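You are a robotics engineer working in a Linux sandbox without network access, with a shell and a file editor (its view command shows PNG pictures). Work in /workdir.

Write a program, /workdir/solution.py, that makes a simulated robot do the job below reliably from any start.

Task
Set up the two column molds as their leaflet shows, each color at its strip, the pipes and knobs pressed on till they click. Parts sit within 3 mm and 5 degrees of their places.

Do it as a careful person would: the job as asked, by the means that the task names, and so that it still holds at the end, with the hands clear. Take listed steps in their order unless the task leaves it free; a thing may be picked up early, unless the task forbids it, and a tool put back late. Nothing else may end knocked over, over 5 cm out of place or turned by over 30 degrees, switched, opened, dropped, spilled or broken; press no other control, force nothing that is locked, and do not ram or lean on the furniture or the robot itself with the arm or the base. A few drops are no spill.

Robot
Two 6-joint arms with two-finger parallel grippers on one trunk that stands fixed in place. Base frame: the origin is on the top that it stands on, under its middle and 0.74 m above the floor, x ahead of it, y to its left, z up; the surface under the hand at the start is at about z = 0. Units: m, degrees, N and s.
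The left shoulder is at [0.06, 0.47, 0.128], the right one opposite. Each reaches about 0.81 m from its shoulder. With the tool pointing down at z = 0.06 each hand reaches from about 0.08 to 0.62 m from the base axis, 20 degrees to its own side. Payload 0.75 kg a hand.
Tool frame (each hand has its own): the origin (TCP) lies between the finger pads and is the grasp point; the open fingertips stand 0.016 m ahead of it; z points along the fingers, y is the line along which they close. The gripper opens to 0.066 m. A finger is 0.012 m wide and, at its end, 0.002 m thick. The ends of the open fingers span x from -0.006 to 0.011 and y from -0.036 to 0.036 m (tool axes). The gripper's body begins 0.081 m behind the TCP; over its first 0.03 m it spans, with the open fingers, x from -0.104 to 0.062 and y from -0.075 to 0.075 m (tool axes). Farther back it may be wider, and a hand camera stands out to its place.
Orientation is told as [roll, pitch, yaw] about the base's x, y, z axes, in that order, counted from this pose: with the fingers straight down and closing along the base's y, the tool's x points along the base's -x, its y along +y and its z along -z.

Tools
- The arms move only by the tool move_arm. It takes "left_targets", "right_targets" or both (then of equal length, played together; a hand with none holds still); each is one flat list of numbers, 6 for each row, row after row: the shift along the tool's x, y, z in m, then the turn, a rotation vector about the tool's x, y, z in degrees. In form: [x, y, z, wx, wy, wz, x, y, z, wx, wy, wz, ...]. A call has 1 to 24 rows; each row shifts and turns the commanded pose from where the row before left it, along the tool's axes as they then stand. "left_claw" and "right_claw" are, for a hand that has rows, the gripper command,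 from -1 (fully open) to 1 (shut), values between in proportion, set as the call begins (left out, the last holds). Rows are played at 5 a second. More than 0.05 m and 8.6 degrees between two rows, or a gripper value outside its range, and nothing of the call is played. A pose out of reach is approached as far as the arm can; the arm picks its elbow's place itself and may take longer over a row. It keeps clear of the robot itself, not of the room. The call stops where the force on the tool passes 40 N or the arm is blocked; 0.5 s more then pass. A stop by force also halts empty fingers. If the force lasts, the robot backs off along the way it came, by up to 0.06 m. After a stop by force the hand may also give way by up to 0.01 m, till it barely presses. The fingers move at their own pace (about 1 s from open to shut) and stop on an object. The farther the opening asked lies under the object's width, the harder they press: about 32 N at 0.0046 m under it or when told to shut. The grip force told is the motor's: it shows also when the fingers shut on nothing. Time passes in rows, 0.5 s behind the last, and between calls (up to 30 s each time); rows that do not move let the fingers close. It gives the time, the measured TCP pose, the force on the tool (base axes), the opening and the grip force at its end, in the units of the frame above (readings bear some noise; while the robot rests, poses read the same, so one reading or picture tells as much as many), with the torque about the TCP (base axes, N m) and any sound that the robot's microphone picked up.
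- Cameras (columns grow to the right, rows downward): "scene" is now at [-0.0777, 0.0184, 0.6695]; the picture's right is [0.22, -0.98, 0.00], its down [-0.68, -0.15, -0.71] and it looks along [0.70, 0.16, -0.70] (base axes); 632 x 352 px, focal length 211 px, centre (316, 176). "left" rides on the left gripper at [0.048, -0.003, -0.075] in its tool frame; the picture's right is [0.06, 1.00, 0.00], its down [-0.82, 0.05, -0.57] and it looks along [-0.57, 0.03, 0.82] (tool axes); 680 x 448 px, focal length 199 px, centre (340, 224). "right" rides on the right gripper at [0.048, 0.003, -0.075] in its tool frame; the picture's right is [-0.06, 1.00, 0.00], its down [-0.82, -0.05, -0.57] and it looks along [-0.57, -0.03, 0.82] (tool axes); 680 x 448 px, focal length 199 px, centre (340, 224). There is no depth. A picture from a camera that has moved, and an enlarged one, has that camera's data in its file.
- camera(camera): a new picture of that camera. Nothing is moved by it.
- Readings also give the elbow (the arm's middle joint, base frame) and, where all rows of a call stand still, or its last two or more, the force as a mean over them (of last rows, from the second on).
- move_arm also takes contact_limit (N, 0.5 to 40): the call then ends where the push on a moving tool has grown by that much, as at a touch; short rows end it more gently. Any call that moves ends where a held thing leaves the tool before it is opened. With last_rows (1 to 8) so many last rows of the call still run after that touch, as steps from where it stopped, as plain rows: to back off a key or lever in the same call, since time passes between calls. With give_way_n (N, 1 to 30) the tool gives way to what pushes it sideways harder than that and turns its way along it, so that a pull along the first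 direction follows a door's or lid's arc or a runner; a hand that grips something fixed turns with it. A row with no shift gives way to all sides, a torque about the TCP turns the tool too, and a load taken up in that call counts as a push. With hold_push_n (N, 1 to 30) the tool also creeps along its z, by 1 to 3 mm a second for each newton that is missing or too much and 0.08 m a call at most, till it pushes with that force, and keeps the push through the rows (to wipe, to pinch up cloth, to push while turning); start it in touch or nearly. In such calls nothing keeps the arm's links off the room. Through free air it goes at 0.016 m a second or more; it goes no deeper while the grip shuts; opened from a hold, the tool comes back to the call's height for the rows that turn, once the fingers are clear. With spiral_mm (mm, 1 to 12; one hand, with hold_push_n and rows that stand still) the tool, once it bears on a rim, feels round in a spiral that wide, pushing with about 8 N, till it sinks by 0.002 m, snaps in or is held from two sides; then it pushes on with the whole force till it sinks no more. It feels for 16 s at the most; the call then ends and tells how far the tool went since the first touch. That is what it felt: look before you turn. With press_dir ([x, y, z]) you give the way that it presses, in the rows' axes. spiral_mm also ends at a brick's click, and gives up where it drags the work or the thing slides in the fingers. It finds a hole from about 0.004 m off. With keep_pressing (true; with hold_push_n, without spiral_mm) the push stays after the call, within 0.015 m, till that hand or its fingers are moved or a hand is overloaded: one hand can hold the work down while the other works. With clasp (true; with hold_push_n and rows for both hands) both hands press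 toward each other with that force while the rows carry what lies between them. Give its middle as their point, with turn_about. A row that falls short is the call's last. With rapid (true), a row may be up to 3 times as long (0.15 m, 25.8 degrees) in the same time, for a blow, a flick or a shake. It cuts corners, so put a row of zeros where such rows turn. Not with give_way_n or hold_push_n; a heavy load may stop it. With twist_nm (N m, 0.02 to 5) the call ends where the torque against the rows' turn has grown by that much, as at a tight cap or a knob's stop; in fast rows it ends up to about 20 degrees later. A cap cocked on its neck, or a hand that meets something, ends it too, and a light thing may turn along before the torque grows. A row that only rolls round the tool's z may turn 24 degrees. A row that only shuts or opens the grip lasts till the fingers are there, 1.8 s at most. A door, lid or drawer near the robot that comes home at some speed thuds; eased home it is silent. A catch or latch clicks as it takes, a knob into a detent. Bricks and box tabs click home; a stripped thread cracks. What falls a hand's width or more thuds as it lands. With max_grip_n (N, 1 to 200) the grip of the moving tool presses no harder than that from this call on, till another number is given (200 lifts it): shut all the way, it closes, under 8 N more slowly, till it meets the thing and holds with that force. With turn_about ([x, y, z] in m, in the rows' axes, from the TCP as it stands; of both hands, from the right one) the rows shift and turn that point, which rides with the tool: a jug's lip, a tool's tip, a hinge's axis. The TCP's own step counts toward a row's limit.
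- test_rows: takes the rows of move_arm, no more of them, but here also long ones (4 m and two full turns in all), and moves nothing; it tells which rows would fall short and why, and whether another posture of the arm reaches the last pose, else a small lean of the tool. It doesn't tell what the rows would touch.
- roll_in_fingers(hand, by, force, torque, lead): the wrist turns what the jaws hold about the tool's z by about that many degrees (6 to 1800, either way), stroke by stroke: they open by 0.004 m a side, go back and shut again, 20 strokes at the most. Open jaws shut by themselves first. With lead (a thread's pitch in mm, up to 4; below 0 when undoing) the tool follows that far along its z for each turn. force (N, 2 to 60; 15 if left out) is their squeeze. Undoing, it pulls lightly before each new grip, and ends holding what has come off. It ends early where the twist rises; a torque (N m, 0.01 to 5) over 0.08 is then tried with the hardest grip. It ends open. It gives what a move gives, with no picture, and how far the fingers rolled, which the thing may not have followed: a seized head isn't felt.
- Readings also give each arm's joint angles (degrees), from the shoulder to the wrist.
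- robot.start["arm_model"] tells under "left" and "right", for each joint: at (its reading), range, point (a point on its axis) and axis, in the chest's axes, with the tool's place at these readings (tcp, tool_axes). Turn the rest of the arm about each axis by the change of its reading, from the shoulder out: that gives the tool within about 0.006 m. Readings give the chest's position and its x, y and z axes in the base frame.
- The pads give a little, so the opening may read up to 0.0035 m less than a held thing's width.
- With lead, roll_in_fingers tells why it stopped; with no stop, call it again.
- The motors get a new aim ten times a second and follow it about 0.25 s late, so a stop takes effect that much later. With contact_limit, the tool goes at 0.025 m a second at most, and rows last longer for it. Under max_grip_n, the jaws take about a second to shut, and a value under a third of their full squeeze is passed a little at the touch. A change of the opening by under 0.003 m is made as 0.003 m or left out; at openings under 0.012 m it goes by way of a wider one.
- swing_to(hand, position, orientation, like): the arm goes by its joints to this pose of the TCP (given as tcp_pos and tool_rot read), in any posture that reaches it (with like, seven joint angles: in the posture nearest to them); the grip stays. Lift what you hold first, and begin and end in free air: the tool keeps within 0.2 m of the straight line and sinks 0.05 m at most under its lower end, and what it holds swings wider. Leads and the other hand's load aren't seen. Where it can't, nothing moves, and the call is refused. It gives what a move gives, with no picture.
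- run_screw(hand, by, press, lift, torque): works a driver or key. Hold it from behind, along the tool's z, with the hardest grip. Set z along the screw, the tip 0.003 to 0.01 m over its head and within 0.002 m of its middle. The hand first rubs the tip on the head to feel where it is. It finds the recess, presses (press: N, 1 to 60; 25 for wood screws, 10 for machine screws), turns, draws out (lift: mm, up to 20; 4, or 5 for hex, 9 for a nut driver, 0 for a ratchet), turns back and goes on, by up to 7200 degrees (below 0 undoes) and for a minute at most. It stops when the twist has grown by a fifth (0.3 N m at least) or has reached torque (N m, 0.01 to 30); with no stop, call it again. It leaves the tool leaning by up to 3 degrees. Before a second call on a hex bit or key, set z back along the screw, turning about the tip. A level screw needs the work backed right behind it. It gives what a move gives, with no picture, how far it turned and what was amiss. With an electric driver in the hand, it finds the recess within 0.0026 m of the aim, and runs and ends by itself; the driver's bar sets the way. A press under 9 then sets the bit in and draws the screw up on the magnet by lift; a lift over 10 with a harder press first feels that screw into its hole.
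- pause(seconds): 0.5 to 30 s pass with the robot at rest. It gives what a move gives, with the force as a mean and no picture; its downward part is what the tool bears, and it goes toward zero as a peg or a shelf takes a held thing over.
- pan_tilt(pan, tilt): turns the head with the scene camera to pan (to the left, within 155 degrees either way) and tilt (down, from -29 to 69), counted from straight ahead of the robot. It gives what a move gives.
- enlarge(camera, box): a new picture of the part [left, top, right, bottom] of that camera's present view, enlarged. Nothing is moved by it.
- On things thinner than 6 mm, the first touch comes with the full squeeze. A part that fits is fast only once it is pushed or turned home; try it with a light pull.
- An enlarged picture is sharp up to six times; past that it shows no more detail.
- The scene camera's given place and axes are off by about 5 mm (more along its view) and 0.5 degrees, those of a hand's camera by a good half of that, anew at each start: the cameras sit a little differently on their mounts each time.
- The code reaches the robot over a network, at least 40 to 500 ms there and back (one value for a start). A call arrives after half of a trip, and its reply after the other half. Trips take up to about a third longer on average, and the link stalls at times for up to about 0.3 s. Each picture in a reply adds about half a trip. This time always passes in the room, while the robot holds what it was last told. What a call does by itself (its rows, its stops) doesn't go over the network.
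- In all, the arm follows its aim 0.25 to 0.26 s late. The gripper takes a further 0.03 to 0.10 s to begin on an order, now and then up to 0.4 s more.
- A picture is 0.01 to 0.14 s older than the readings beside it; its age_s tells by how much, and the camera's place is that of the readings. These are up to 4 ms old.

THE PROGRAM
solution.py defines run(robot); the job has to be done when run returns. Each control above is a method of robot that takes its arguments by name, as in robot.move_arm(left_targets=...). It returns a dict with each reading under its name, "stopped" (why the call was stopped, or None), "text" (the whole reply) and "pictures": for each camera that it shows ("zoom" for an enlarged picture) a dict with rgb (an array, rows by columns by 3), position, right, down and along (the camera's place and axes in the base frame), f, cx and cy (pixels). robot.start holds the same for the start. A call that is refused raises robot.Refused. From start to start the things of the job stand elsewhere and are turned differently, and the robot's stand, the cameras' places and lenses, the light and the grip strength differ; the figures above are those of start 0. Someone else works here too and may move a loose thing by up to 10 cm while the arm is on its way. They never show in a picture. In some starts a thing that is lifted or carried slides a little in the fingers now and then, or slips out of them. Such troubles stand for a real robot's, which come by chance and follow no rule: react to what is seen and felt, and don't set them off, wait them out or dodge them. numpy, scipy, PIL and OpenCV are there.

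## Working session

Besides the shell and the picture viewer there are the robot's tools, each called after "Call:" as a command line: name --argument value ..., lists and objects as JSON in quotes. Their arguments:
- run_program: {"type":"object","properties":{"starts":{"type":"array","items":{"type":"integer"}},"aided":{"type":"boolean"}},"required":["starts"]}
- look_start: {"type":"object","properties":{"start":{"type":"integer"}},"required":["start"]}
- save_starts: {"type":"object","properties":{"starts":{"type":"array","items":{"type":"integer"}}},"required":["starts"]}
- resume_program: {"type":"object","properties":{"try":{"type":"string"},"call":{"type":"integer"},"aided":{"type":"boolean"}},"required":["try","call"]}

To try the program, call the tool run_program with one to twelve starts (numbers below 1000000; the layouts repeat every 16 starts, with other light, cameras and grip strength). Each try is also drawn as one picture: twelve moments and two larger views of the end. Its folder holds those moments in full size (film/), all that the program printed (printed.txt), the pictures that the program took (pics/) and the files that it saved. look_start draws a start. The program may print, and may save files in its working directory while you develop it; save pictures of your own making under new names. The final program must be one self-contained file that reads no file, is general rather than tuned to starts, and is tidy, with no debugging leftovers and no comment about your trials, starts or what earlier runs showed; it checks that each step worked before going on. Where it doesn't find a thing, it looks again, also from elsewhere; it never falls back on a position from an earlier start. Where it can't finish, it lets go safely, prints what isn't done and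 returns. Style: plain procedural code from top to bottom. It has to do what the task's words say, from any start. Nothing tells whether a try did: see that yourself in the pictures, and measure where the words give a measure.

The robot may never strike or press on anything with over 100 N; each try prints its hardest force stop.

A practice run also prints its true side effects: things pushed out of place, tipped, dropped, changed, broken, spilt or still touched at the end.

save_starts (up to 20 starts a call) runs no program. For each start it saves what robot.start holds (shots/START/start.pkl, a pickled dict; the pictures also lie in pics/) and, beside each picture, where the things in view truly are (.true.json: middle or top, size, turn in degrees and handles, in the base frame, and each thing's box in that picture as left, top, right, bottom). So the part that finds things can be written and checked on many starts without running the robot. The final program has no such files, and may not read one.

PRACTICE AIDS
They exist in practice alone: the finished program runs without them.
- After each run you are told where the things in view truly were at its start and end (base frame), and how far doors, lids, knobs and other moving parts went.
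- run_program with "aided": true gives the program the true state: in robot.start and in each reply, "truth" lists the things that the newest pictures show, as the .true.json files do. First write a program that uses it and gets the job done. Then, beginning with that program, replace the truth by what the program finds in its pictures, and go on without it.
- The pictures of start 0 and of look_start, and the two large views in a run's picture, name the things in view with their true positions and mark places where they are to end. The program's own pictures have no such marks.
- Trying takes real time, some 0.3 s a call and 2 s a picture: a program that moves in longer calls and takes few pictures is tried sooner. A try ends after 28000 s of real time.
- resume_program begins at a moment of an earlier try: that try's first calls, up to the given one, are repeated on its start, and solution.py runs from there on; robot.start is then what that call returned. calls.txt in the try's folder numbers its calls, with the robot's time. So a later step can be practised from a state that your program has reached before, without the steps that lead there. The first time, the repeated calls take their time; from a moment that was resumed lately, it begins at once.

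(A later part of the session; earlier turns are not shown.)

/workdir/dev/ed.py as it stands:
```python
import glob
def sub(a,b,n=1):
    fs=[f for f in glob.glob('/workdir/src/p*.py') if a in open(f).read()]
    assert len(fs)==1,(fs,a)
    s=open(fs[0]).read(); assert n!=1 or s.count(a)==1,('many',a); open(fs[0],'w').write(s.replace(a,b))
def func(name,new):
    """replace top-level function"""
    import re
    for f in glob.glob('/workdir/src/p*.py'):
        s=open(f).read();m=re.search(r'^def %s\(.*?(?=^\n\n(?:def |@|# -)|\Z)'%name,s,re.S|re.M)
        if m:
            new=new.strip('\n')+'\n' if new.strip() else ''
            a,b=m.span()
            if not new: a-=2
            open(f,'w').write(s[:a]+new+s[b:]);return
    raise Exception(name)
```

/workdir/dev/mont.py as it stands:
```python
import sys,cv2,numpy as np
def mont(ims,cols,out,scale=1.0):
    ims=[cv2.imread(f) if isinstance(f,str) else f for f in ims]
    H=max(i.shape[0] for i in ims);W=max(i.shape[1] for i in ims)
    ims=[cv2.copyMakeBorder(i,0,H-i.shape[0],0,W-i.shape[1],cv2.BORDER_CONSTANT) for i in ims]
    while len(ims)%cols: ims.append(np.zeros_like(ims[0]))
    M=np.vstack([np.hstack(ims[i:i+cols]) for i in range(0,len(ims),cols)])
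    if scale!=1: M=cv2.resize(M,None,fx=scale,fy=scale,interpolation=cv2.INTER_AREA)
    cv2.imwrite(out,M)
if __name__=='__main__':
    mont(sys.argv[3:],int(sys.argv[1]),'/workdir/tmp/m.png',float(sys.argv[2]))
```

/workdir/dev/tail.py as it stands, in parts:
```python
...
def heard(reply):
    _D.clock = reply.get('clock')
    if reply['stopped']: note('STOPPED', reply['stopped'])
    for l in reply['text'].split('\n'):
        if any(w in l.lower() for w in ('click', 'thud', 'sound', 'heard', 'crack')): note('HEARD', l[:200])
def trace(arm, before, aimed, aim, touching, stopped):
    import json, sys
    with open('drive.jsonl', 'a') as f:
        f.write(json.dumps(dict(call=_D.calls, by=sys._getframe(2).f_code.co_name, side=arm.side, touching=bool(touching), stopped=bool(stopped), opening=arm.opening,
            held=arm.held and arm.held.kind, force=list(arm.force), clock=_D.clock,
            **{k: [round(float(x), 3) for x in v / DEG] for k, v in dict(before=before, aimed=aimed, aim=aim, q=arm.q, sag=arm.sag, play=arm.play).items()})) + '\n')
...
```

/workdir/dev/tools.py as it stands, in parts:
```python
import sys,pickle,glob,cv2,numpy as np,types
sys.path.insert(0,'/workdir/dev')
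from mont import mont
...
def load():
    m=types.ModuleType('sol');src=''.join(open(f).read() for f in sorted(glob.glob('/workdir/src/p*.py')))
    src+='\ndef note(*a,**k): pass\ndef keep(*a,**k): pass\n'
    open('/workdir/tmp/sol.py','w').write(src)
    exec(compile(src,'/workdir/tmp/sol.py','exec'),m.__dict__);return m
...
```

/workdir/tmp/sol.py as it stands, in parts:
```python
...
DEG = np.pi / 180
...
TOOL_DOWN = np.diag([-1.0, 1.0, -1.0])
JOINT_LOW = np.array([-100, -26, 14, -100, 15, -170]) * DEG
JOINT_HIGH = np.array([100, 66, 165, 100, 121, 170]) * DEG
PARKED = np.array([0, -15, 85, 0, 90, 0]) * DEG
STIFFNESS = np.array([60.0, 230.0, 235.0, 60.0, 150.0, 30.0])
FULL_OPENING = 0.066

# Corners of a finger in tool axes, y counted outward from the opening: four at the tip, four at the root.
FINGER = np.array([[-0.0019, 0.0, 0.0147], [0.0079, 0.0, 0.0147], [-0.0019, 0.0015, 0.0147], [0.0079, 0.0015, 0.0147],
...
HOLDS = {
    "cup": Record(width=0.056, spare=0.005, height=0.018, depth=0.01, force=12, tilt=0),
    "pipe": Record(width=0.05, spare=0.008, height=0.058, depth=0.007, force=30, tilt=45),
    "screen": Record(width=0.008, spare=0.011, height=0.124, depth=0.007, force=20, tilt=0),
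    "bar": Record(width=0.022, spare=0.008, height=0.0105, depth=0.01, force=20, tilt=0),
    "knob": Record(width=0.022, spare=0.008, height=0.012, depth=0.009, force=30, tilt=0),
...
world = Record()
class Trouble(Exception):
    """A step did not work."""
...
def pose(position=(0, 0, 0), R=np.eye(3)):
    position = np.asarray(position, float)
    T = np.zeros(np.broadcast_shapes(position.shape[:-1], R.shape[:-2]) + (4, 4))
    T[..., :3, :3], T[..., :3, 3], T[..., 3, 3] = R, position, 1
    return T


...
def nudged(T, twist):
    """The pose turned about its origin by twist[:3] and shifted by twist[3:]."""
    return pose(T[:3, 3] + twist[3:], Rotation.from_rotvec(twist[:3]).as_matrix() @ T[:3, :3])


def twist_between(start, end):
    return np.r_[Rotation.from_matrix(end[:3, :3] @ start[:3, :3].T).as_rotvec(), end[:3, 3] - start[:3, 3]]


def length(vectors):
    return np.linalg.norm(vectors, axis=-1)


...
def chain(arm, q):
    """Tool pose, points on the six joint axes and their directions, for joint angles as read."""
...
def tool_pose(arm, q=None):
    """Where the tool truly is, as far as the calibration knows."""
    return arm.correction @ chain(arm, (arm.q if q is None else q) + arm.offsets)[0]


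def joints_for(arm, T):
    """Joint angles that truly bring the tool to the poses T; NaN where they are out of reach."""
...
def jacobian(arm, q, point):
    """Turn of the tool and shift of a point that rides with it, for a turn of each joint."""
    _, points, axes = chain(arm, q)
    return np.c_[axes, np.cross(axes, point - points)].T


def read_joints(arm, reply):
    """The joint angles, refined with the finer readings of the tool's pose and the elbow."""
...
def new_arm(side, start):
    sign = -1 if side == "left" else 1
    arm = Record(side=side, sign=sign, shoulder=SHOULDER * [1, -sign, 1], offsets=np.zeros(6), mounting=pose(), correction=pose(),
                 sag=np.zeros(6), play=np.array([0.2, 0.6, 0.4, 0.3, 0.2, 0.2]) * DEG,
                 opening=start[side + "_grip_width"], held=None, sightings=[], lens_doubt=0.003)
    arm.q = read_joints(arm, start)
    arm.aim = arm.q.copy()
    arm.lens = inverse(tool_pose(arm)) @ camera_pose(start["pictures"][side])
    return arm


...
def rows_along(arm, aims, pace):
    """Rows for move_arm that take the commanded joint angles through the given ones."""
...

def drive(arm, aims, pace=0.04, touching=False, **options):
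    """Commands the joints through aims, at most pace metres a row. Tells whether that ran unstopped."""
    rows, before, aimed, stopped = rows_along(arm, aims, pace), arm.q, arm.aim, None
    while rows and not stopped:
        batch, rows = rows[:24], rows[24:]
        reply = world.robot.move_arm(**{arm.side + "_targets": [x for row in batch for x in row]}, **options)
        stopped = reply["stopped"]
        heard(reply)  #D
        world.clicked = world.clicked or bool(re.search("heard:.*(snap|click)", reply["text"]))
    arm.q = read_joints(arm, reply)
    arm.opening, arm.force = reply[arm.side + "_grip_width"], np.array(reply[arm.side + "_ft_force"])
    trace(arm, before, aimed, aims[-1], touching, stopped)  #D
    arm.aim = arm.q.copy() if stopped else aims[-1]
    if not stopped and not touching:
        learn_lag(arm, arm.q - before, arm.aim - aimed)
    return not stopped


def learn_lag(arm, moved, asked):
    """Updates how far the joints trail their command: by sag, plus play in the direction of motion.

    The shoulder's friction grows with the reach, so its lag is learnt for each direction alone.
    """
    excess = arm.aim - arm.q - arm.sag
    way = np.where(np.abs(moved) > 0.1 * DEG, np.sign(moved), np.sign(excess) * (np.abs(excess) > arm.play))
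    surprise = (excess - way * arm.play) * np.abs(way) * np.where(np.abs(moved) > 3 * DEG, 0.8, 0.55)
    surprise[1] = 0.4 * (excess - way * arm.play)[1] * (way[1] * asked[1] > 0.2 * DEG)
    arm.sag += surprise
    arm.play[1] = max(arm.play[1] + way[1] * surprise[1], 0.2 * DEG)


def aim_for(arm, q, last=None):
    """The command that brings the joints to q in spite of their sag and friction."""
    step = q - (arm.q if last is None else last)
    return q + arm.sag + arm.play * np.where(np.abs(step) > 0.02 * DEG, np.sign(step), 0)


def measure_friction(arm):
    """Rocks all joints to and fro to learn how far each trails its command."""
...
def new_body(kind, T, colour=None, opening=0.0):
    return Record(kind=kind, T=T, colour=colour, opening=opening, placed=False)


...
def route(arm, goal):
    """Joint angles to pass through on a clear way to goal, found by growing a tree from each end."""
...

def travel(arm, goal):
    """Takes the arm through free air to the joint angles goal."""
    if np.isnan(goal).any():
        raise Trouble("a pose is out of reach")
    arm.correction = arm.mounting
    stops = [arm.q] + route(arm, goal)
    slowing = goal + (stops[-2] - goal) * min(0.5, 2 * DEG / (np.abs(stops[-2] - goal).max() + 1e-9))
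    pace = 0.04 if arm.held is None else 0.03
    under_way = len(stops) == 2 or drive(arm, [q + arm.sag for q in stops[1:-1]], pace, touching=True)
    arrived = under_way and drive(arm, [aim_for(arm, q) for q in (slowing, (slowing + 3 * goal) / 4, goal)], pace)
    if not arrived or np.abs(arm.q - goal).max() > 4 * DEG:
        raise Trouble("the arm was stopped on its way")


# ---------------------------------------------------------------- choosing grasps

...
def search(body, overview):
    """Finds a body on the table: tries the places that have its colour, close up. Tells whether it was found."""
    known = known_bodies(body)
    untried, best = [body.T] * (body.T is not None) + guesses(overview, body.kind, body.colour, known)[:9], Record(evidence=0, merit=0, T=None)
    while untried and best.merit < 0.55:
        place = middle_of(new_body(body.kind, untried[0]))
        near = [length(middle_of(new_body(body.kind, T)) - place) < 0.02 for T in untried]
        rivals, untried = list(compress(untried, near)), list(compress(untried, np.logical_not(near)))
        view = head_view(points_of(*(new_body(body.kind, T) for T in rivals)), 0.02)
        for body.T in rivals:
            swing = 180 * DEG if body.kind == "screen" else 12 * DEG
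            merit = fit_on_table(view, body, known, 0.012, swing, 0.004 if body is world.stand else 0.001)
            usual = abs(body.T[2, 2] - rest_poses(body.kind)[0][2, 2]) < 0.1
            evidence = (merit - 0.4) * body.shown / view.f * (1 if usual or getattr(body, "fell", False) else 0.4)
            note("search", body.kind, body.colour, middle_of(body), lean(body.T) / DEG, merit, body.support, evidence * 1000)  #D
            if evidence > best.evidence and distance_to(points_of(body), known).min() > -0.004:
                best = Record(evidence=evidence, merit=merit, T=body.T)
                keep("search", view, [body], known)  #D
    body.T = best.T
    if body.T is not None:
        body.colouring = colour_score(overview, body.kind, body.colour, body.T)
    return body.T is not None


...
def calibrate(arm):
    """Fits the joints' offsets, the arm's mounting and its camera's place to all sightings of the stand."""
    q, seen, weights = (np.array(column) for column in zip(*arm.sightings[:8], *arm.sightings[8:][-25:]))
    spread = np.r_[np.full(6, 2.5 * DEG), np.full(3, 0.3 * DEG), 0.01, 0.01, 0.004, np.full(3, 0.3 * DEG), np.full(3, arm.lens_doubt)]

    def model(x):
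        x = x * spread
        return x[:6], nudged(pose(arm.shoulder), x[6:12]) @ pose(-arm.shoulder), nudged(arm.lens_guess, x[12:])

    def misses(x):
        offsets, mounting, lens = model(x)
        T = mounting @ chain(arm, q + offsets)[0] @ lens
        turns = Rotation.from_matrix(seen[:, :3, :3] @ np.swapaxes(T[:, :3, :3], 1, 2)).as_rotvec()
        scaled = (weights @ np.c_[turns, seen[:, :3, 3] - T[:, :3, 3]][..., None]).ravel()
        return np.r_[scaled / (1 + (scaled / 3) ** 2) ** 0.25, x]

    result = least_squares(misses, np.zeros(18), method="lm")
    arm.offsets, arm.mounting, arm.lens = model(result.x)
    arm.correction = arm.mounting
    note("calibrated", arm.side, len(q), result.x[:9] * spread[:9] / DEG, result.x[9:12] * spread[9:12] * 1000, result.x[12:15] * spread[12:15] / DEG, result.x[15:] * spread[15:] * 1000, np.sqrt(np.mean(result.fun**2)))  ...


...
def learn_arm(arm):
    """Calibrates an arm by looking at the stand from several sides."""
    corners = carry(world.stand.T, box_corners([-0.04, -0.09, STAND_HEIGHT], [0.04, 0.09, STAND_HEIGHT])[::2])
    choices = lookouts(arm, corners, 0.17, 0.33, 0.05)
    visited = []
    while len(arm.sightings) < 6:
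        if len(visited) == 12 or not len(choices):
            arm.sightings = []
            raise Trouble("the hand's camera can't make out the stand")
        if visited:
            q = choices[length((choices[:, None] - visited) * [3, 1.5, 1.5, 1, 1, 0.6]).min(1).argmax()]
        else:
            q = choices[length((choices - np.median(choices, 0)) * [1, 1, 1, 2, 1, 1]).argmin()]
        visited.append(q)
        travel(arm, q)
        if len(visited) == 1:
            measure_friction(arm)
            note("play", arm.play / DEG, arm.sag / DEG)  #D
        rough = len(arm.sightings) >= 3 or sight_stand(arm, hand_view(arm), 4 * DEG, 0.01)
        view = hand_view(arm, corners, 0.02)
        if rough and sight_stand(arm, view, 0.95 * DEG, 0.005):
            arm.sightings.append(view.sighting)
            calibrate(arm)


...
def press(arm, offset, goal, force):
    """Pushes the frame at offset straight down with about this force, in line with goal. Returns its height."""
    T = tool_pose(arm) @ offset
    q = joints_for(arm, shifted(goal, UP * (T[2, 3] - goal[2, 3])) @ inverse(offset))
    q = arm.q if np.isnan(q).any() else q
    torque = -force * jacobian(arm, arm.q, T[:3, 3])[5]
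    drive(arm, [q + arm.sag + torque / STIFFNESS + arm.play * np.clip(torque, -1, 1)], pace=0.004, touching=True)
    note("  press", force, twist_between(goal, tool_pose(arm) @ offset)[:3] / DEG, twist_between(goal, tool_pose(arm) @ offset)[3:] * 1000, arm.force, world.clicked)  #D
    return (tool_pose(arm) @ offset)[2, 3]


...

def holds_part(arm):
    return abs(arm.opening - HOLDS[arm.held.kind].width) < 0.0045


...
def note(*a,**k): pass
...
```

View /workdir/tmp/m.png

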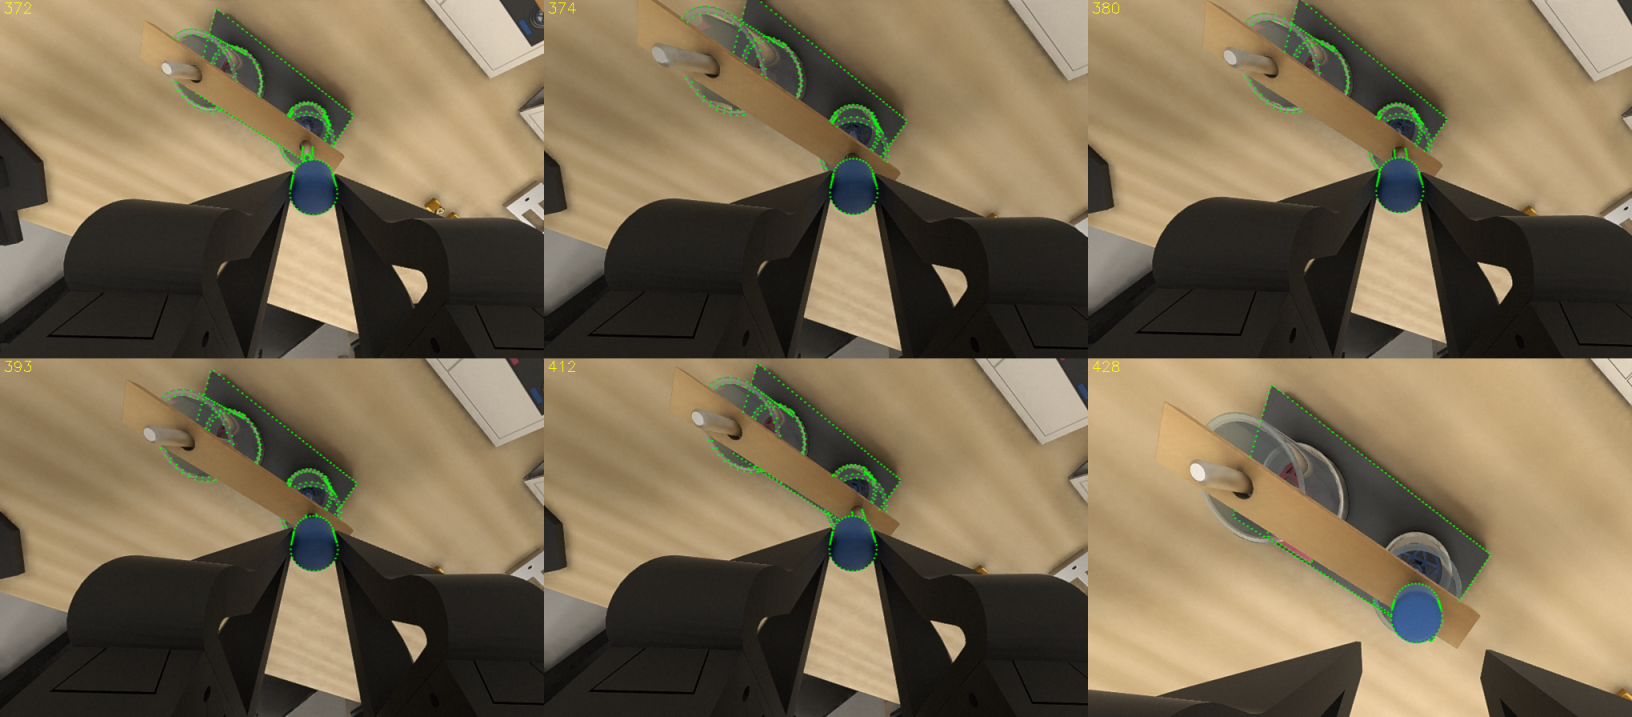

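```bash
cd /workdir && cat > dev/t11.py <<'E'
from tools import *
import json
s=load();D=s.DEG
def data(run,side):
    R=[json.loads(l) for l in open(f'/workdir/runs/{run}/drive.jsonl')]
    sign=-1 if side=='left' else 1
    arm=s.Record(sign=sign,shoulder=s.SHOULDER*[1,-sign,1],correction=s.pose(),offsets=np.zeros(6))
    out=[]
    for r in R:
        if r['side']!=side or r['touching']: continue
        q=np.array(r['q'])*D;b=np.array(r['before'])*D;mv=(q-b)/D;way=np.sign(mv)*(np.abs(mv)>0.1)
        if r['by']=='glide':
            A,B=s.chain(arm,b)[0],s.chain(arm,q)[0];tw=s.twist_between(A,B);last=np.linalg.solve(s.jacobian(arm,q,B[:3,3]),tw)/D
            way=way*(np.sign(last)==way)*(np.abs(last)>0.3)
        if r['by']=='measure_friction': way=np.sign(np.array(r['aim'])-np.array(r['q'])-np.array(r['sag'])).mean().round()*np.ones(6)*0
        out.append(dict(r,arm=arm,qq=q,mv=mv,way=way,lag=np.array(r['aim'])-np.array(r['q'])))
    return out
def levers(arm,q,m):
    T,pts,ax=s.chain(arm,q);hand=pts[3]+m[3]*(T[:3,3]-pts[3])+m[4]*T[:3,0]
    Jz=lambda p:s.jacobian(arm,q,p)[5]
    return -(m[0]*Jz(pts[2])*[1,1,0,0,0,0]+m[1]*Jz(pts[3])*[1,1,1,0,0,0]+m[2]*Jz(hand))
if __name__=='__main__':
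  sets=[data(*x) for x in (('018_start1','left'),('018_start7','left'),('018_start7','right'),('018_start8','left'),('018_start0','left'),('018_start3','right'),('018_start2','left'))]
  for m in ([0,0,1,1,0],[0,0,1,.5,0],[1,1,1,.5,0],[.5,.5,1,.5,-.02],[0.5,0,1,.3,-.02]):
    print(m)
    for R in sets:
        A=[];b=[];meta=[];big=[]
        for r in R:
            q=r['qq'];Ji=np.linalg.inv(s.jacobian(r['arm'],q,np.array([0.3,0.1,0.2])))*[1,1,1,1e-3/D,1e-3/D,1e-3/D];g=levers(r['arm'],q,m)
            M=np.c_[Ji,np.diag(r['way']),np.diag(-g)[:,1:],np.diag(r['way']*np.abs(g))[:,1:3]]
            for j in range(6):
                if r['way'][j] and abs(r['mv'][j])>0.5: A.append(M[j]);b.append(r['lag'][j]);meta.append(j);big.append(r['by']=='travel')
        A=np.array(A);b=np.array(b);meta=np.array(meta);big=np.array(big)
        x=np.linalg.lstsq(np.vstack([A,0.05*np.eye(A.shape[1])]),np.r_[b,np.zeros(A.shape[1])],rcond=None)[0];e=b-A@x
        print(len(b),'rms',np.array([e[meta==j].std() for j in range(6)]).round(2),'off',x[:6].round(1),'fr',x[6:12].round(2),'g',x[12:17].round(1),x[17:].round(2))
E
cd dev && python3 t11.py
```

```text
[0, 0, 1, 1, 0]
412 rms [0.16 0.35 0.4  0.17 0.27 0.27] off [ 0.6  0.8 -0.  -1.3 -0.2 -6.5] fr [ 0.16 -0.1   0.43  0.16  0.09  0.18] g [2.3 1.2 2.6 1.1 0. ] [ 1.69 -0.35]
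415 rms [0.17 0.28 0.38 0.18 0.27 0.26] off [ 0.2  1.   0.1 -0.9 -0.9 -6.5] fr [ 0.17 -0.21  0.56  0.14  0.18  0.13] g [2.7 1.1 2.  0.6 0. ] [ 2.05 -0.88]
123 rms [0.25 0.2  0.32 0.21 0.3  0.29] off [ -1.1   0.3   0.   -0.2   0.5 -11.5] fr [ 0.18 -0.58  0.11  0.06  0.21  0.08] g [ 2.2  0.7  3.2  1.7 -0. ] [2.42 0.97]
108 rms [0.12 0.15 0.17 0.17 0.2  0.2 ] off [ 0.3  0.8 -0.1 -1.7 -0.5 -6.3] fr [ 0.14 -0.02  0.95  0.07  0.21  0.14] g [2.5 1.5 3.9 0.2 0. ] [ 1.55 -1.56]
57 rms [0.08 0.14 0.25 0.1  0.23 0.15] off [ 0.8  0.9 -0.1 -1.4  0.4 -8.9] fr [ 0.1  -0.12  1.19  0.09  0.29  0.13] g [ 2.1  2.   3.8 -2.2 -0. ] [ 1.72 -2.24]
59 rms [0.15 0.16 0.11 0.26 0.17 0.25] off [ -1.3   0.9  -0.   -0.4   0.4 -14.4] fr [ 0.11 -0.24 -0.11  0.1   0.13  0.25] g [2.2 1.4 3.4 1.  0. ] [1.91 1.24]
54 rms [0.1  0.15 0.19 0.11 0.15 0.12] off [ 0.5  0.7 -0.1 -0.6  0.6 -5.6] fr [ 0.11  0.75 -0.05  0.03  0.1   0.09] g [ 1.7  1.5  2.4 -0.7 -0. ] [-1.36  0.91]
[0, 0, 1, 0.5, 0]
412 rms [0.16 0.34 0.4  0.17 0.28 0.27] off [ 0.6  0.8 -0.  -1.3 -0.2 -6.6] fr [ 0.16 -0.08  0.53  0.16  0.09  0.19] g [2.4 1.3 5.1 2.2 0. ] [ 1.73 -0.73]
415 rms [0.17 0.24 0.38 0.18 0.27 0.26] off [ 0.2  1.   0.1 -0.9 -0.8 -6.5] fr [ 0.17 -0.15  0.8   0.14  0.18  0.13] g [2.8 1.2 3.9 1.3 0. ] [ 1.97 -1.78]
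123 rms [0.25 0.18 0.32 0.21 0.3  0.29] off [ -1.1   0.4   0.   -0.2   0.5 -11.6] fr [ 0.18 -0.54  0.06  0.08  0.21  0.08] g [2.4 0.8 4.5 2.9 0. ] [2.52 1.23]
108 rms [0.12 0.12 0.17 0.18 0.2  0.2 ] off [ 0.3  0.8 -0.1 -1.7 -0.4 -6.2] fr [0.13 0.06 1.23 0.1  0.21 0.14] g [2.6 1.7 6.2 0.3 0. ] [ 1.43 -2.57]
57 rms [0.08 0.13 0.27 0.12 0.23 0.15] off [ 0.8  0.9 -0.1 -1.3  0.4 -8.5] fr [ 0.09 -0.    0.64  0.12  0.27  0.13] g [ 2.2  2.   5.6 -3.2  0. ] [ 1.52 -0.61]
59 rms [0.14 0.12 0.12 0.27 0.17 0.24] off [ -1.3   0.9  -0.   -0.4   0.4 -14.8] fr [ 0.12 -0.49 -0.26  0.16  0.14  0.26] g [2.5 1.6 4.6 1.2 0. ] [2.73 1.86]
54 rms [0.1  0.14 0.19 0.11 0.15 0.12] off [ 0.5  0.7 -0.1 -0.6  0.6 -5.6] fr [0.11 0.64 0.04 0.05 0.1  0.09] g [ 1.8  1.7  3.8 -1.2 -0. ] [-1.01  0.7 ]
[1, 1, 1, 0.5, 0]
412 rms [0.16 0.33 0.4  0.17 0.28 0.27] off [ 0.6  0.8 -0.  -1.3 -0.2 -6.4] fr [0.16 0.17 0.6  0.16 0.09 0.19] g [1.  0.7 5.  2.2 0. ] [ 0.52 -0.49]
415 rms [0.16 0.23 0.38 0.18 0.27 0.26] off [ 0.2  0.9  0.1 -1.  -0.8 -6.1] fr [0.15 0.08 1.   0.14 0.19 0.13] g [1.1 0.6 3.9 1.3 0. ] [ 0.63 -1.25]
123 rms [0.25 0.18 0.32 0.22 0.3  0.28] off [ -1.1   0.3   0.   -0.3   0.5 -11.3] fr [ 0.18 -0.11  0.09  0.07  0.21  0.08] g [ 1.   0.4  4.6  3.  -0. ] [0.73 0.6 ]
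108 rms [0.13 0.1  0.17 0.18 0.19 0.21] off [ 0.2  0.8 -0.1 -1.9 -0.3 -5.9] fr [0.11 0.24 1.76 0.11 0.2  0.16] g [ 1.1  0.9  5.9  0.2 -0. ] [ 0.47 -2.21]
57 rms [0.08 0.14 0.27 0.13 0.23 0.15] off [ 0.7  0.8 -0.1 -1.4  0.4 -8.1] fr [ 0.08  0.17 -0.23  0.12  0.27  0.12] g [ 0.9  1.   5.2 -3.   0. ] [0.5  1.16]
59 rms [0.14 0.1  0.13 0.27 0.17 0.24] off [ -1.3   0.9  -0.   -0.4   0.4 -14.8] fr [ 0.12 -0.3  -0.48  0.16  0.15  0.26] g [1.2 0.8 4.5 1.1 0. ] [1.11 1.37]
54 rms [0.1  0.11 0.19 0.11 0.15 0.12] off [ 0.5  0.7 -0.1 -0.5  0.6 -5.7] fr [0.11 0.4  0.09 0.05 0.1  0.09] g [ 0.9  0.9  3.8 -1.2 -0. ] [-0.05  0.27]
[0.5, 0.5, 1, 0.5, -0.02]
412 rms [0.16 0.33 0.4  0.18 0.28 0.27] off [ 0.6  0.8 -0.  -1.3 -0.2 -6.3] fr [0.16 0.09 0.48 0.16 0.1  0.19] g [ 1.4  0.8  5.1  1.7 -3.6] [ 0.82 -0.36]
415 rms [0.16 0.23 0.38 0.18 0.27 0.25] off [ 0.2  0.9  0.1 -1.  -0.8 -6.2] fr [0.16 0.   0.69 0.14 0.18 0.13] g [ 1.6  0.7  4.2  2.1 -1.2] [ 0.97 -0.9 ]
123 rms [0.25 0.18 0.32 0.22 0.31 0.28] off [ -1.1   0.3   0.   -0.3   0.5 -11.4] fr [ 0.18 -0.27 -0.16  0.07  0.21  0.08] g [1.4 0.5 4.  1.9 0.2] [1.18 1.28]
108 rms [0.13 0.1  0.18 0.15 0.19 0.2 ] off [ 0.2  0.8 -0.1 -1.8 -0.4 -5.8] fr [0.12 0.2  0.75 0.11 0.2  0.15] g [ 1.5  1.   6.1  1.9 -2. ] [ 0.69 -0.61]
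57 rms [0.08 0.14 0.27 0.12 0.22 0.15] off [ 0.8  0.8 -0.1 -1.4  0.5 -8.5] fr [ 0.08  0.11 -0.33  0.17  0.29  0.13] g [ 1.3  1.4  5.5 -3.6 -0.3] [0.76 1.73]
59 rms [0.13 0.08 0.13 0.25 0.17 0.22] off [ -1.3   0.9  -0.   -0.3   0.5 -14.7] fr [ 0.12 -0.41 -0.37  0.16  0.13  0.27] g [1.7 1.  5.4 2.3 4.5] [1.65 1.51]
54 rms [0.1  0.12 0.2  0.08 0.15 0.11] off [ 0.5  0.7 -0.1 -0.6  0.6 -5.8] fr [0.12 0.44 0.18 0.05 0.1  0.1 ] g [ 1.2  1.1  4.3 -1.   1.7] [-0.2   0.16]
[0.5, 0, 1, 0.3, -0.02]
412 rms [0.16 0.33 0.4  0.19 0.28 0.27] off [ 0.6  0.8 -0.  -1.3 -0.2 -6.2] fr [0.15 0.14 0.44 0.17 0.1  0.19] g [ 1.9  1.2  6.7  2.  -3.6] [ 1.07 -0.41]
415 rms [0.16 0.23 0.38 0.18 0.27 0.25] off [ 0.2  0.9  0.1 -1.  -0.8 -6. ] fr [0.16 0.06 0.56 0.15 0.18 0.13] g [ 2.2  1.1  6.   3.2 -1.2] [ 1.28 -0.87]
123 rms [0.25 0.18 0.32 0.22 0.31 0.28] off [ -1.1   0.3   0.   -0.3   0.5 -11.4] fr [ 0.18 -0.18 -0.09  0.08  0.21  0.08] g [2.  0.9 3.8 2.  0.2] [1.54 1.71]
108 rms [0.13 0.1  0.18 0.16 0.19 0.2 ] off [ 0.2  0.7 -0.1 -1.8 -0.4 -5.4] fr [0.11 0.25 0.38 0.16 0.2  0.15] g [ 2.   1.4  7.   2.7 -1.8] [0.91 0.31]
57 rms [0.08 0.14 0.26 0.16 0.23 0.15] off [ 0.8  0.8 -0.1 -1.4  0.5 -8.2] fr [ 0.07  0.15 -0.39  0.2   0.27  0.13] g [ 1.7  2.1  5.9 -3.4 -0.4] [1.   2.79]
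59 rms [0.14 0.08 0.14 0.26 0.17 0.21] off [ -1.3   0.9  -0.   -0.3   0.5 -14.6] fr [ 0.12 -0.3  -0.15  0.21  0.14  0.27] g [2.4 1.5 5.6 2.9 4.5] [2.18 1.55]
54 rms [0.1  0.11 0.2  0.11 0.16 0.11] off [ 0.5  0.7 -0.1 -0.6  0.6 -5.7] fr [0.11 0.4  0.21 0.07 0.09 0.1 ] g [ 1.8  1.7  4.7 -0.9  1.6] [-0.15  0.14]
```

```bash
cd /workdir && cat > dev/t12.py <<'E'
from t11 import *
import itertools
def lever(arm,q):
    T,p,_=s.chain(arm,q);return s.jacobian(arm,q,(p[3]+T[:3,3])/2)[5]
G=np.array([0,2.6,1.3,4.5,1.7,0])
sets=[]
for run,side in (('018_start1','left'),('018_start7','left'),('018_start7','right'),('018_start8','left'),('018_start0','left'),('018_start3','right'),('018_start2','left')):
    R=data(run,side);arm=R[0]['arm'];q0=np.array(R[0]['aimed'])*D
    O=s.chain(arm,q0+G*D*lever(arm,q0))[0]@np.linalg.inv(s.chain(arm,q0)[0])
    print(run,side,s.twist_between(s.chain(arm,q0+G*D*lever(arm,q0))[0],s.chain(arm,q0)[0])*[57.3,57.3,57.3,1000,1000,1000])
    s.JOINT_LOW=s.JOINT_LOW*0-4;s.JOINT_HIGH=s.JOINT_HIGH*0+4
    for r in R:
        r['lag']=(s.joints_for(arm,O@s.chain(arm,np.array(r['aim'])*D)[0])-r['qq'])/D;r['lev']=lever(arm,r['qq'])
    sets.append([r for r in R if not np.isnan(r['lag']).any()])
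def sim(gb,gs,gp,play0,fade=0):
    E=[[],[]]
    for R in sets:
        sag=np.zeros(6);play=np.array(play0)
        for r in R:
            k=np.ones(6);k[1]=max(-r['lev'][1],.15)/.4
            if r['by']=='travel': sag*=1-fade
            way=r['way'];e=(r['lag']-sag-G*r['lev']-way*play*k)
            e=np.where(way!=0,e,np.nan);E[r['by']=='steer'].append(e);e=np.nan_to_num(e)
            sag+=e*np.where(np.abs(r['mv'])>3,gb,gs);play=np.maximum(play+gp*e*way/k,0.05)
    return [np.sqrt(np.nanmean(np.square(x),0)).round(3) for x in E],play.round(2)
p0=[.14,.6,.3,.12,.16,.14]
for gb,gs,gp,f in ((0,0,0,0),(.8,.55,0,0),(.4,.3,0,0),(.2,.2,0,0),(.1,.1,0,0),(.2,.2,.1,0),(.1,.1,.1,0),(.3,.3,.2,0),(.2,.1,.05,0),(.3,.3,.1,.5),(.05,.05,.05,0)): print(gb,gs,gp,f,*sim(gb,gs,gp,p0,f))
E
cd dev && python3 t12.py
```

```text
018_start1 left [ 0.694  0.931 -0.     1.439 -1.075 -6.03 ]
018_start7 left [ 0.208  1.073 -0.     1.086 -0.213 -5.345]
018_start7 right [ -1.562   0.752  -0.      0.729   1.512 -14.38 ]
018_start8 left [ 0.308  0.928 -0.     1.423 -0.474 -4.309]
018_start0 left [ 0.82   1.021  0.     0.921 -0.738 -7.724]
018_start3 right [ -1.546   0.758  -0.      0.676   1.374 -14.113]
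018_start2 left [ 0.794  1.005 -0.     1.304 -1.031 -7.383]
0 0 0 0 [array([0.265, 0.337, 0.419, 0.251, 0.33 , 0.321]), array([0.194, 0.345, 0.412, 0.23 , 0.334, 0.314])] [0.14 0.6  0.3  0.12 0.16 0.14]
0.8 0.55 0 0 [array([0.294, 0.368, 0.457, 0.266, 0.322, 0.343]), array([0.121, 0.298, 0.433, 0.248, 0.334, 0.254])] [0.14 0.6  0.3  0.12 0.16 0.14]
0.4 0.3 0 0 [array([0.258, 0.333, 0.408, 0.246, 0.287, 0.308]), array([0.119, 0.288, 0.388, 0.226, 0.307, 0.24 ])] [0.14 0.6  0.3  0.12 0.16 0.14]
0.2 0.2 0 0 [array([0.247, 0.323, 0.394, 0.241, 0.279, 0.297]), array([0.124, 0.286, 0.379, 0.218, 0.297, 0.241])] [0.14 0.6  0.3  0.12 0.16 0.14]
0.1 0.1 0 0 [array([0.243, 0.319, 0.392, 0.24 , 0.281, 0.294]), array([0.135, 0.291, 0.382, 0.214, 0.296, 0.245])] [0.14 0.6  0.3  0.12 0.16 0.14]
0.2 0.2 0.1 0 [array([0.237, 0.328, 0.402, 0.247, 0.288, 0.304]), array([0.126, 0.296, 0.365, 0.219, 0.278, 0.237])] [0.24 0.52 0.29 0.13 0.13 0.16]
0.1 0.1 0.1 0 [array([0.235, 0.323, 0.399, 0.245, 0.29 , 0.299]), array([0.134, 0.299, 0.375, 0.213, 0.276, 0.241])] [0.24 0.53 0.28 0.12 0.13 0.17]
0.3 0.3 0.2 0 [array([0.246, 0.351, 0.417, 0.253, 0.296, 0.314]), array([0.131, 0.309, 0.38 , 0.228, 0.292, 0.244])] [0.31 0.48 0.32 0.08 0.12 0.22]
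0.2 0.1 0.05 0 [array([0.237, 0.319, 0.398, 0.243, 0.287, 0.302]), array([0.124, 0.288, 0.368, 0.216, 0.28 , 0.237])] [0.2  0.55 0.29 0.13 0.14 0.15]
0.3 0.3 0.1 0.5 [array([0.241, 0.327, 0.398, 0.245, 0.296, 0.299]), array([0.13 , 0.301, 0.366, 0.219, 0.285, 0.244])] [0.25 0.53 0.29 0.13 0.13 0.17]
0.05 0.05 0.05 0 [array([0.238, 0.322, 0.402, 0.246, 0.295, 0.297]), array([0.145, 0.302, 0.384, 0.213, 0.284, 0.246])] [0.2  0.56 0.28 0.13 0.14 0.15]
```

```bash
cd /workdir && grep -h ' look ' runs/018_start[17]/log.txt | awk '{print $3, $(NF-2), $(NF-1), $NF}' | sort | awk '{a[$1]=a[$1]" "$2"/"$3} END{for(k in a) print k, a[k]}'; grep -h ' search ' runs/018*/log.txt | awk '$(NF-2)>0.5{print $3,$(NF-3),$(NF-2),$(NF-1)}' | sort | awk '{a[$1]=a[$1]" "int($2)":"$3"/"$4} END{for(k in a) print k, a[k]}'; cat dev/t8.py
```

```text
screen  0.89/0.98 0.92/0.92 0.94/0.94 0.95/0.95 0.95/0.95 0.95/0.95 0.96/0.96 0.97/0.97 0.97/0.97 0.97/0.97 0.98/0.98 0.98/0.98
pipe  0.632/0.632 0.679/0.679 0.687/0.687 0.699/0.699 0.74/0.74 0.76/0.76 0.76/0.76 0.77/0.77 0.80/0.80 0.82/0.82 0.82/0.82 0.84/0.84 0.85/0.85 0.87/0.87 0.88/0.88 0.89/0.89 0.92/0.92 0.96/0.96
knob  0.92/0.92 0.97/0.97 0.98/0.98 0.98/0.98 0.98/0.98 0.98/0.98 0.98/0.98 0.98/0.98 0.98/0.98 0.98/0.98 1.00/1.00 1.00/1.00
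cup  0.547/0.99 0.618/0.98 0.689/1.00 0.83/0.97 0.84/0.98 0.86/0.98 0.97/0.98 0.97/0.98 0.98/0.98 0.98/0.98 0.99/0.99 0.99/0.99
bar  0.94/0.94 0.97/0.97 0.98/0.98 0.99/1.00 1.00/1.00 1.00/1.00
stand  0:0.99/0.99 0:0.98/0.98 0:1.00/1.00 0:1.00/1.00 0:1.00/1.00 0:1.00/1.00
screen  0:0.97/0.97 0:0.97/0.97 0:0.96/0.96 0:0.99/0.99 0:0.98/0.98 0:0.99/0.99 0:0.94/0.94 0:0.93/0.93 0:0.99/0.99 0:0.99/0.99 0:0.99/0.99 96:0.72/0.72 97:0.507/0.507
pipe  89:0.89/0.89 89:0.87/0.87 89:0.633/0.633 89:0.82/0.82 89:0.552/0.552 90:0.79/0.79 90:0.93/0.93 90:0.78/0.78 90:0.82/0.82 90:0.92/0.92 90:0.73/0.73 90:0.84/0.84 90:0.72/0.72 90:0.83/0.83 90:0.85/0.85 90:0.84/0.84
knob  0:1.00/1.00 0:1.00/1.00 0:1.00/1.00 0:1.00/1.00 0:1.00/1.00 0:1.00/1.00 0:1.00/1.00 0:1.00/1.00 0:1.00/1.00 0:1.00/1.00 0:1.00/1.00 0:0.97/0.97 179:0.75/0.75 179:0.77/0.77 179:0.78/0.78 179:0.79/0.79 180:0.667/0.667 180:0.695/0.695 180:0.71/0.71 180:0.71/0.71 180:0.72/0.72 180:0.73/0.73 180:0.73/0.73 180:0.84/0.84 90:0.518/0.539 90:0.533/0.533 90:0.537/0.537 90:0.547/0.547 90:0.548/0.548 90:0.625/0.625 90:0.630/0.641 90:0.648/0.678
cup  0:0.95/0.95 0:0.92/0.92 0:0.95/0.95 0:0.97/0.97 0:0.88/0.88 0:0.92/0.92 0:0.91/0.91 0:0.93/0.93 0:0.92/0.92 0:0.92/0.92 0:0.93/0.93 0:0.94/0.94 0:0.91/0.91 0:0.92/0.92 179:0.95/0.95 179:0.90/0.90 179:0.92/0.92 179:0.93/0.93 179:0.93/0.93 179:0.87/0.87 179:0.90/0.90 179:0.91/0.91 179:0.92/0.92 179:0.89/0.89 179:0.92/0.92 179:0.95/0.95 179:0.96/0.96 179:0.97/0.97 90:0.514/0.514 90:0.529/0.529
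bar  0:0.89/0.89 0:0.83/0.83 0:0.87/0.87 0:0.89/0.89 0:0.98/0.98 0:0.98/0.98 179:0.99/0.99 179:0.84/0.84 179:0.89/0.89 179:0.96/0.96 179:0.88/0.88 179:0.84/0.84 89:0.638/0.649 89:0.546/0.546 89:0.74/0.74 90:0.685/0.685
# offline planning on all layouts from truth
from tools import *
import time,json
s=load();R=s.Record;w=s.world;D=s.DEG
def truth(n):
    T={}
    for f in glob.glob(f'shots/{n}/pics/*.true.json'):
        j=json.load(open(f));j=j if isinstance(j,list) else j.get('things',j)
        for t in j: T[t['name']+str(t['centre'])]=t
    return list(T.values())
for n in range(16):
    st=pickle.load(open(f'shots/{n}/start.pkl','rb'));w.arms={h:s.new_arm(h,st) for h in('left','right')};w.parts=[];w.random=np.random.default_rng(0)
    TT=truth(n);cl=np.zeros(s.TABLE.shape[:2],bool);w.backdrop=np.full(len(s.GRID_Y),0.8);w.stand=None
    for t in TT:
        k=t['name'].split()[-1];c=np.array(t['centre']);y=t['yaw']*D
        if k=='stand': w.stand=s.new_body(k,s.pose(c*[1,1,0]))
        elif k=='leaflet': w.backdrop[np.abs(s.GRID_Y-c[1])<0.22]=c[0]-0.0965
        elif k in s.HOLDS:
            rest=s.rest_poses(k)[1 if k=='pipe' and t['tilt']<45 else 0]
            w.parts.append(s.new_body(k,s.pose(c*[1,1,0],s.spin(2,y+(np.pi/2 if k=='bar' else 0)))@rest,t['name'].split()[0]))
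        elif 'size' in t: cl|=s.length(s.TABLE[...,:2]-c[:2])<0.015
    if w.stand is None: print(n,'no stand');continue
    sx,sy=w.stand.T[:2,3]
    if not (w.backdrop[np.abs(s.GRID_Y-sy)<0.1]<0.7).all(): w.backdrop[np.abs(s.GRID_Y-sy)<0.22]=sx+0.168
    w.clutter=s.ndimage.distance_transform_edt(~cl)*0.004 if cl.any() else np.ones(cl.shape);w.wall=sy+0.55
    out=f'{n} [{len(w.parts)}] ';t0=time.time()
    for kind,side,z,lift in [('cup',1,.013,.03),('cup',-1,.013,.03),('pipe',1,.016,.04),('pipe',-1,.016,.04),('screen',1,.016,.115),('screen',-1,.016,.115),('bar',0,.1125,.06),('knob',1,.146,.035),('knob',-1,.146,.035)]:
        goal=s.pose((sx,sy+side*0.0466,z));c=[p for p in w.parts if p.kind==kind and not p.placed and (kind not in('screen','knob') or p.colour==('pink' if side>0 else 'blue'))]
        if not c: out+='- ';continue
        p=max(c,key=lambda p:p.T[1,3]);w.part=p
        pl=s.plan_move(kind,p.T,goal,lift);r=''
        if pl is None: pl=s.plan_relay(p,goal,lift);r='*'
        if pl is None: out+=f'{kind}:NONE '
        else: out+=f"{kind[0]}{r}:{pl.arm.side[0].upper()}{np.arctan2(pl.grasp[2,0],-pl.grasp[2,2])/D:.0f}/{pl.cost:.1f} "
        p.T=goal;p.placed=True
    print(out,round(time.time()-t0))
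```

```bash
cd /workdir && cp -r src tmp/src_ctx3 && cat > tmp/e.py <<'E'
import sys; sys.path.insert(0,'/workdir/dev')
from ed import *
sub('''STIFFNESS = np.array([60.0, 230.0, 235.0, 60.0, 150.0, 30.0])
''','''STIFFNESS = np.array([60.0, 230.0, 235.0, 60.0, 150.0, 30.0])
SAG_PER_LEVER = np.array([0, 2.6, 1.3, 4.5, 1.7, 0]) * DEG
JOINT_PLAY = np.array([0.16, 0.6, 0.3, 0.12, 0.15, 0.14]) * DEG
''')
sub("[-100, -26, 14, -100, 15, -170]","[-100, -26, 24, -100, 15, -170]")
sub('''sag=np.zeros(6), play=np.array([0.2, 0.6, 0.4, 0.3, 0.2, 0.2]) * DEG,
                 opening=start''','''sag=np.zeros(6), play=JOINT_PLAY, opening=start''')
sub("    arm.aim = arm.q.copy()\n    arm.lens","    arm.aim = arm.q + 0.8 * lag_at(arm, arm.q)[0]\n    arm.lens")
func('drive','''
def drive(arm, aims, pace=0.04, touching=False, **options):
    """Commands the joints through aims, at most pace metres a row. Tells whether that ran unstopped."""
    rows, before, stopped = rows_along(arm, aims, pace), arm.q, None
    while rows and not stopped:
        batch, rows = rows[:24], rows[24:]
        reply = world.robot.move_arm(**{arm.side + "_targets": [x for row in batch for x in row]}, **options)
        stopped = reply["stopped"]
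        heard(reply)  #D
        world.clicked = world.clicked or bool(re.search("heard:.*(snap|click)", reply["text"]))
    arm.q, arm.opening = read_joints(arm, reply), reply[arm.side + "_grip_width"]
    arm.force = np.array(reply[arm.side + "_ft_force"])  #D
    trace(arm, before, arm.aim, aims[-1], touching, stopped)  #D
    last_step = aims[-1] - [arm.aim, *aims][-2]
    arm.aim = arm.q.copy() if stopped else aims[-1]
    if not stopped and not touching:
        learn_lag(arm, arm.q - before, last_step)
    if arm.held is not None and not holds(arm, arm.held):
        arm.held.T, arm.held.fell, arm.held = None, True, None
        raise Trouble("it slipped out of the fingers")
    return not stopped


def holds(arm, part):
    return abs(arm.opening - HOLDS[part.kind].width) < 0.0045


def lag_at(arm, q):
    """How far the joints trail their command at q: by the sag under the hand's weight, and by the play of their friction."""
    T, points, _ = chain(arm, q)
    lever = jacobian(arm, q, (points[3] + T[:3, 3]) / 2)[5]
    return arm.sag + SAG_PER_LEVER * lever, arm.play * [1, max(-lever[1], 0.15) / 0.4, 1, 1, 1, 1]
''')
func('learn_lag','''
def learn_lag(arm, moved, last_step):
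    """Corrects sag and play by how far the joints trail their command after a move through free air."""
    sag, play = lag_at(arm, arm.q)
    excess = arm.aim - arm.q - sag
    way = np.where(np.abs(moved) > 0.1 * DEG, np.sign(moved), np.sign(excess) * (np.abs(excess) > play))
    way *= way * last_step >= [0, 1e-6, 0, 0, 0, 0]
    surprise = np.clip(excess - way * play, -DEG, DEG) * np.abs(way)
    arm.sag = arm.sag + surprise * np.where(np.abs(moved) > 3 * DEG, 0.2, 0.3)
    arm.play = np.clip(arm.play + 0.06 * way * surprise, 0.5 * JOINT_PLAY, 2 * JOINT_PLAY)
''')
func('aim_for','''
def aim_for(arm, q, last=None):
    """The command that brings the joints from last to q in spite of their sag and friction."""
    step, (sag, play) = q - (arm.q if last is None else last), lag_at(arm, q)
    return q + sag + play * np.where(np.abs(step) > 0.02 * DEG, np.sign(step), 0)
''')
func('measure_friction','')
sub('''        if len(visited) == 1:
            measure_friction(arm)
            note("play", arm.play / DEG, arm.sag / DEG)  #D
''','')
sub("opening=opening, placed=False)","opening=opening, placed=False, fell=False)")
sub('getattr(body, "fell", False)','body.fell')
sub("zip(*arm.sightings[:8], *arm.sightings[8:][-25:])","zip(*arm.sightings)")
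func('travel','''
def travel(arm, goal):
    """Takes the arm through free air to the joint angles goal."""
    if np.isnan(goal).any():
        raise Trouble("a pose is out of reach")
    arm.correction = arm.mounting
    stops = [arm.q] + route(arm, goal)
    slowing = goal + (stops[-2] - goal) * min(0.5, 2 * DEG / (np.abs(stops[-2] - goal).max() + 1e-9))
    aims = [aim_for(arm, q, q) for q in stops[1:-1]] + [aim_for(arm, q, stops[-2]) for q in (slowing, (slowing + 3 * goal) / 4, goal)]
    arrived = drive(arm, aims, 0.04 if arm.held is None else 0.03, touching=len(stops) > 2)
    miss = twist_between(tool_pose(arm), tool_pose(arm, goal))
    note("  travel", len(stops) - 1, miss[:3] / DEG, miss[3:] * 1000)  #D
    if not arrived or length(miss[:3]) > 6 * DEG or length(miss[3:]) > 0.02:
        raise Trouble("the arm was stopped on its way")
''')
func('glide','''
def glide(arm, goal, pace=0.012, touching=False, **options):
    """Moves the tool along a straight line to the pose goal. Tells whether it got there unstopped."""
    start = tool_pose(arm)
    way = twist_between(start, goal)
    count = int(length(way[3:]) / pace) + 1
    q = joints_for(arm, np.array([nudged(start, way * (i + 1) / count) for i in range(count)]))
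    if np.isnan(q).any():
        raise Trouble("a pose is out of reach")
    arrived = drive(arm, [aim_for(arm, now, last) for now, last in zip(q, [arm.q, *q])], pace + 0.004, touching, **options)
    note("  glide", twist_between(tool_pose(arm), goal)[:3] / DEG, twist_between(tool_pose(arm), goal)[3:] * 1000)  #D
    if not arrived and not options:
        raise Trouble("the hand met something")
''')
sub('''    """Moves the tool along a straight line to the pose goal. Tells whether it got there unstopped."""''','''    """Moves the tool along a straight line to the pose goal; with a contact limit, as far as that lets it."""''')
sub('''    torque = -force * jacobian(arm, arm.q, T[:3, 3])[5]
    drive(arm, [q + arm.sag + torque / STIFFNESS + arm.play * np.clip(torque, -1, 1)], pace=0.004, touching=True)
''','''    torque, (sag, play) = -force * jacobian(arm, arm.q, T[:3, 3])[5], lag_at(arm, q)
    drive(arm, [q + sag + torque / STIFFNESS + play * np.clip(torque, -1, 1)], pace=0.004, touching=True)
''')
func('aligned','')
func('holds_part','')
E
python3 tmp/e.py && grep -n "arm.sag\|holds_part\|arm.force" src/*.py
```

```text
src/p2_arm.py:105:    arm.force = np.array(reply[arm.side + "_ft_force"])  #D
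src/p2_arm.py:125:    return arm.sag + SAG_PER_LEVER * lever, arm.play * [1, max(-lever[1], 0.15) / 0.4, 1, 1, 1, 1]
src/p2_arm.py:135:    arm.sag = arm.sag + surprise * np.where(np.abs(moved) > 3 * DEG, 0.2, 0.3)
src/p7_handle.py:59:    note("  press", force, twist_between(goal, tool_pose(arm) @ offset)[:3] / DEG, twist_between(goal, tool_pose(arm) @ offset)[3:] * 1000, arm.force, world.clicked)  #D
src/p7_handle.py:126:    if not holds_part(arm):
src/p7_handle.py:155:    drive(arm, [arm.q + arm.sag], pace=0.004, touching=True)
src/p7_handle.py:240:        note("entry", kind, attempt, depth * 1000, twist_between(entry, tool_pose(arm) @ arm.in_hand)[3:5] * 1000, arm.force)  #D
src/p7_handle.py:252:    note("lowered", (lower_shoulder(arm, arm.in_hand, final[2, 3] - 0.001) - final[2, 3]) * 1000, arm.force)  #D
```

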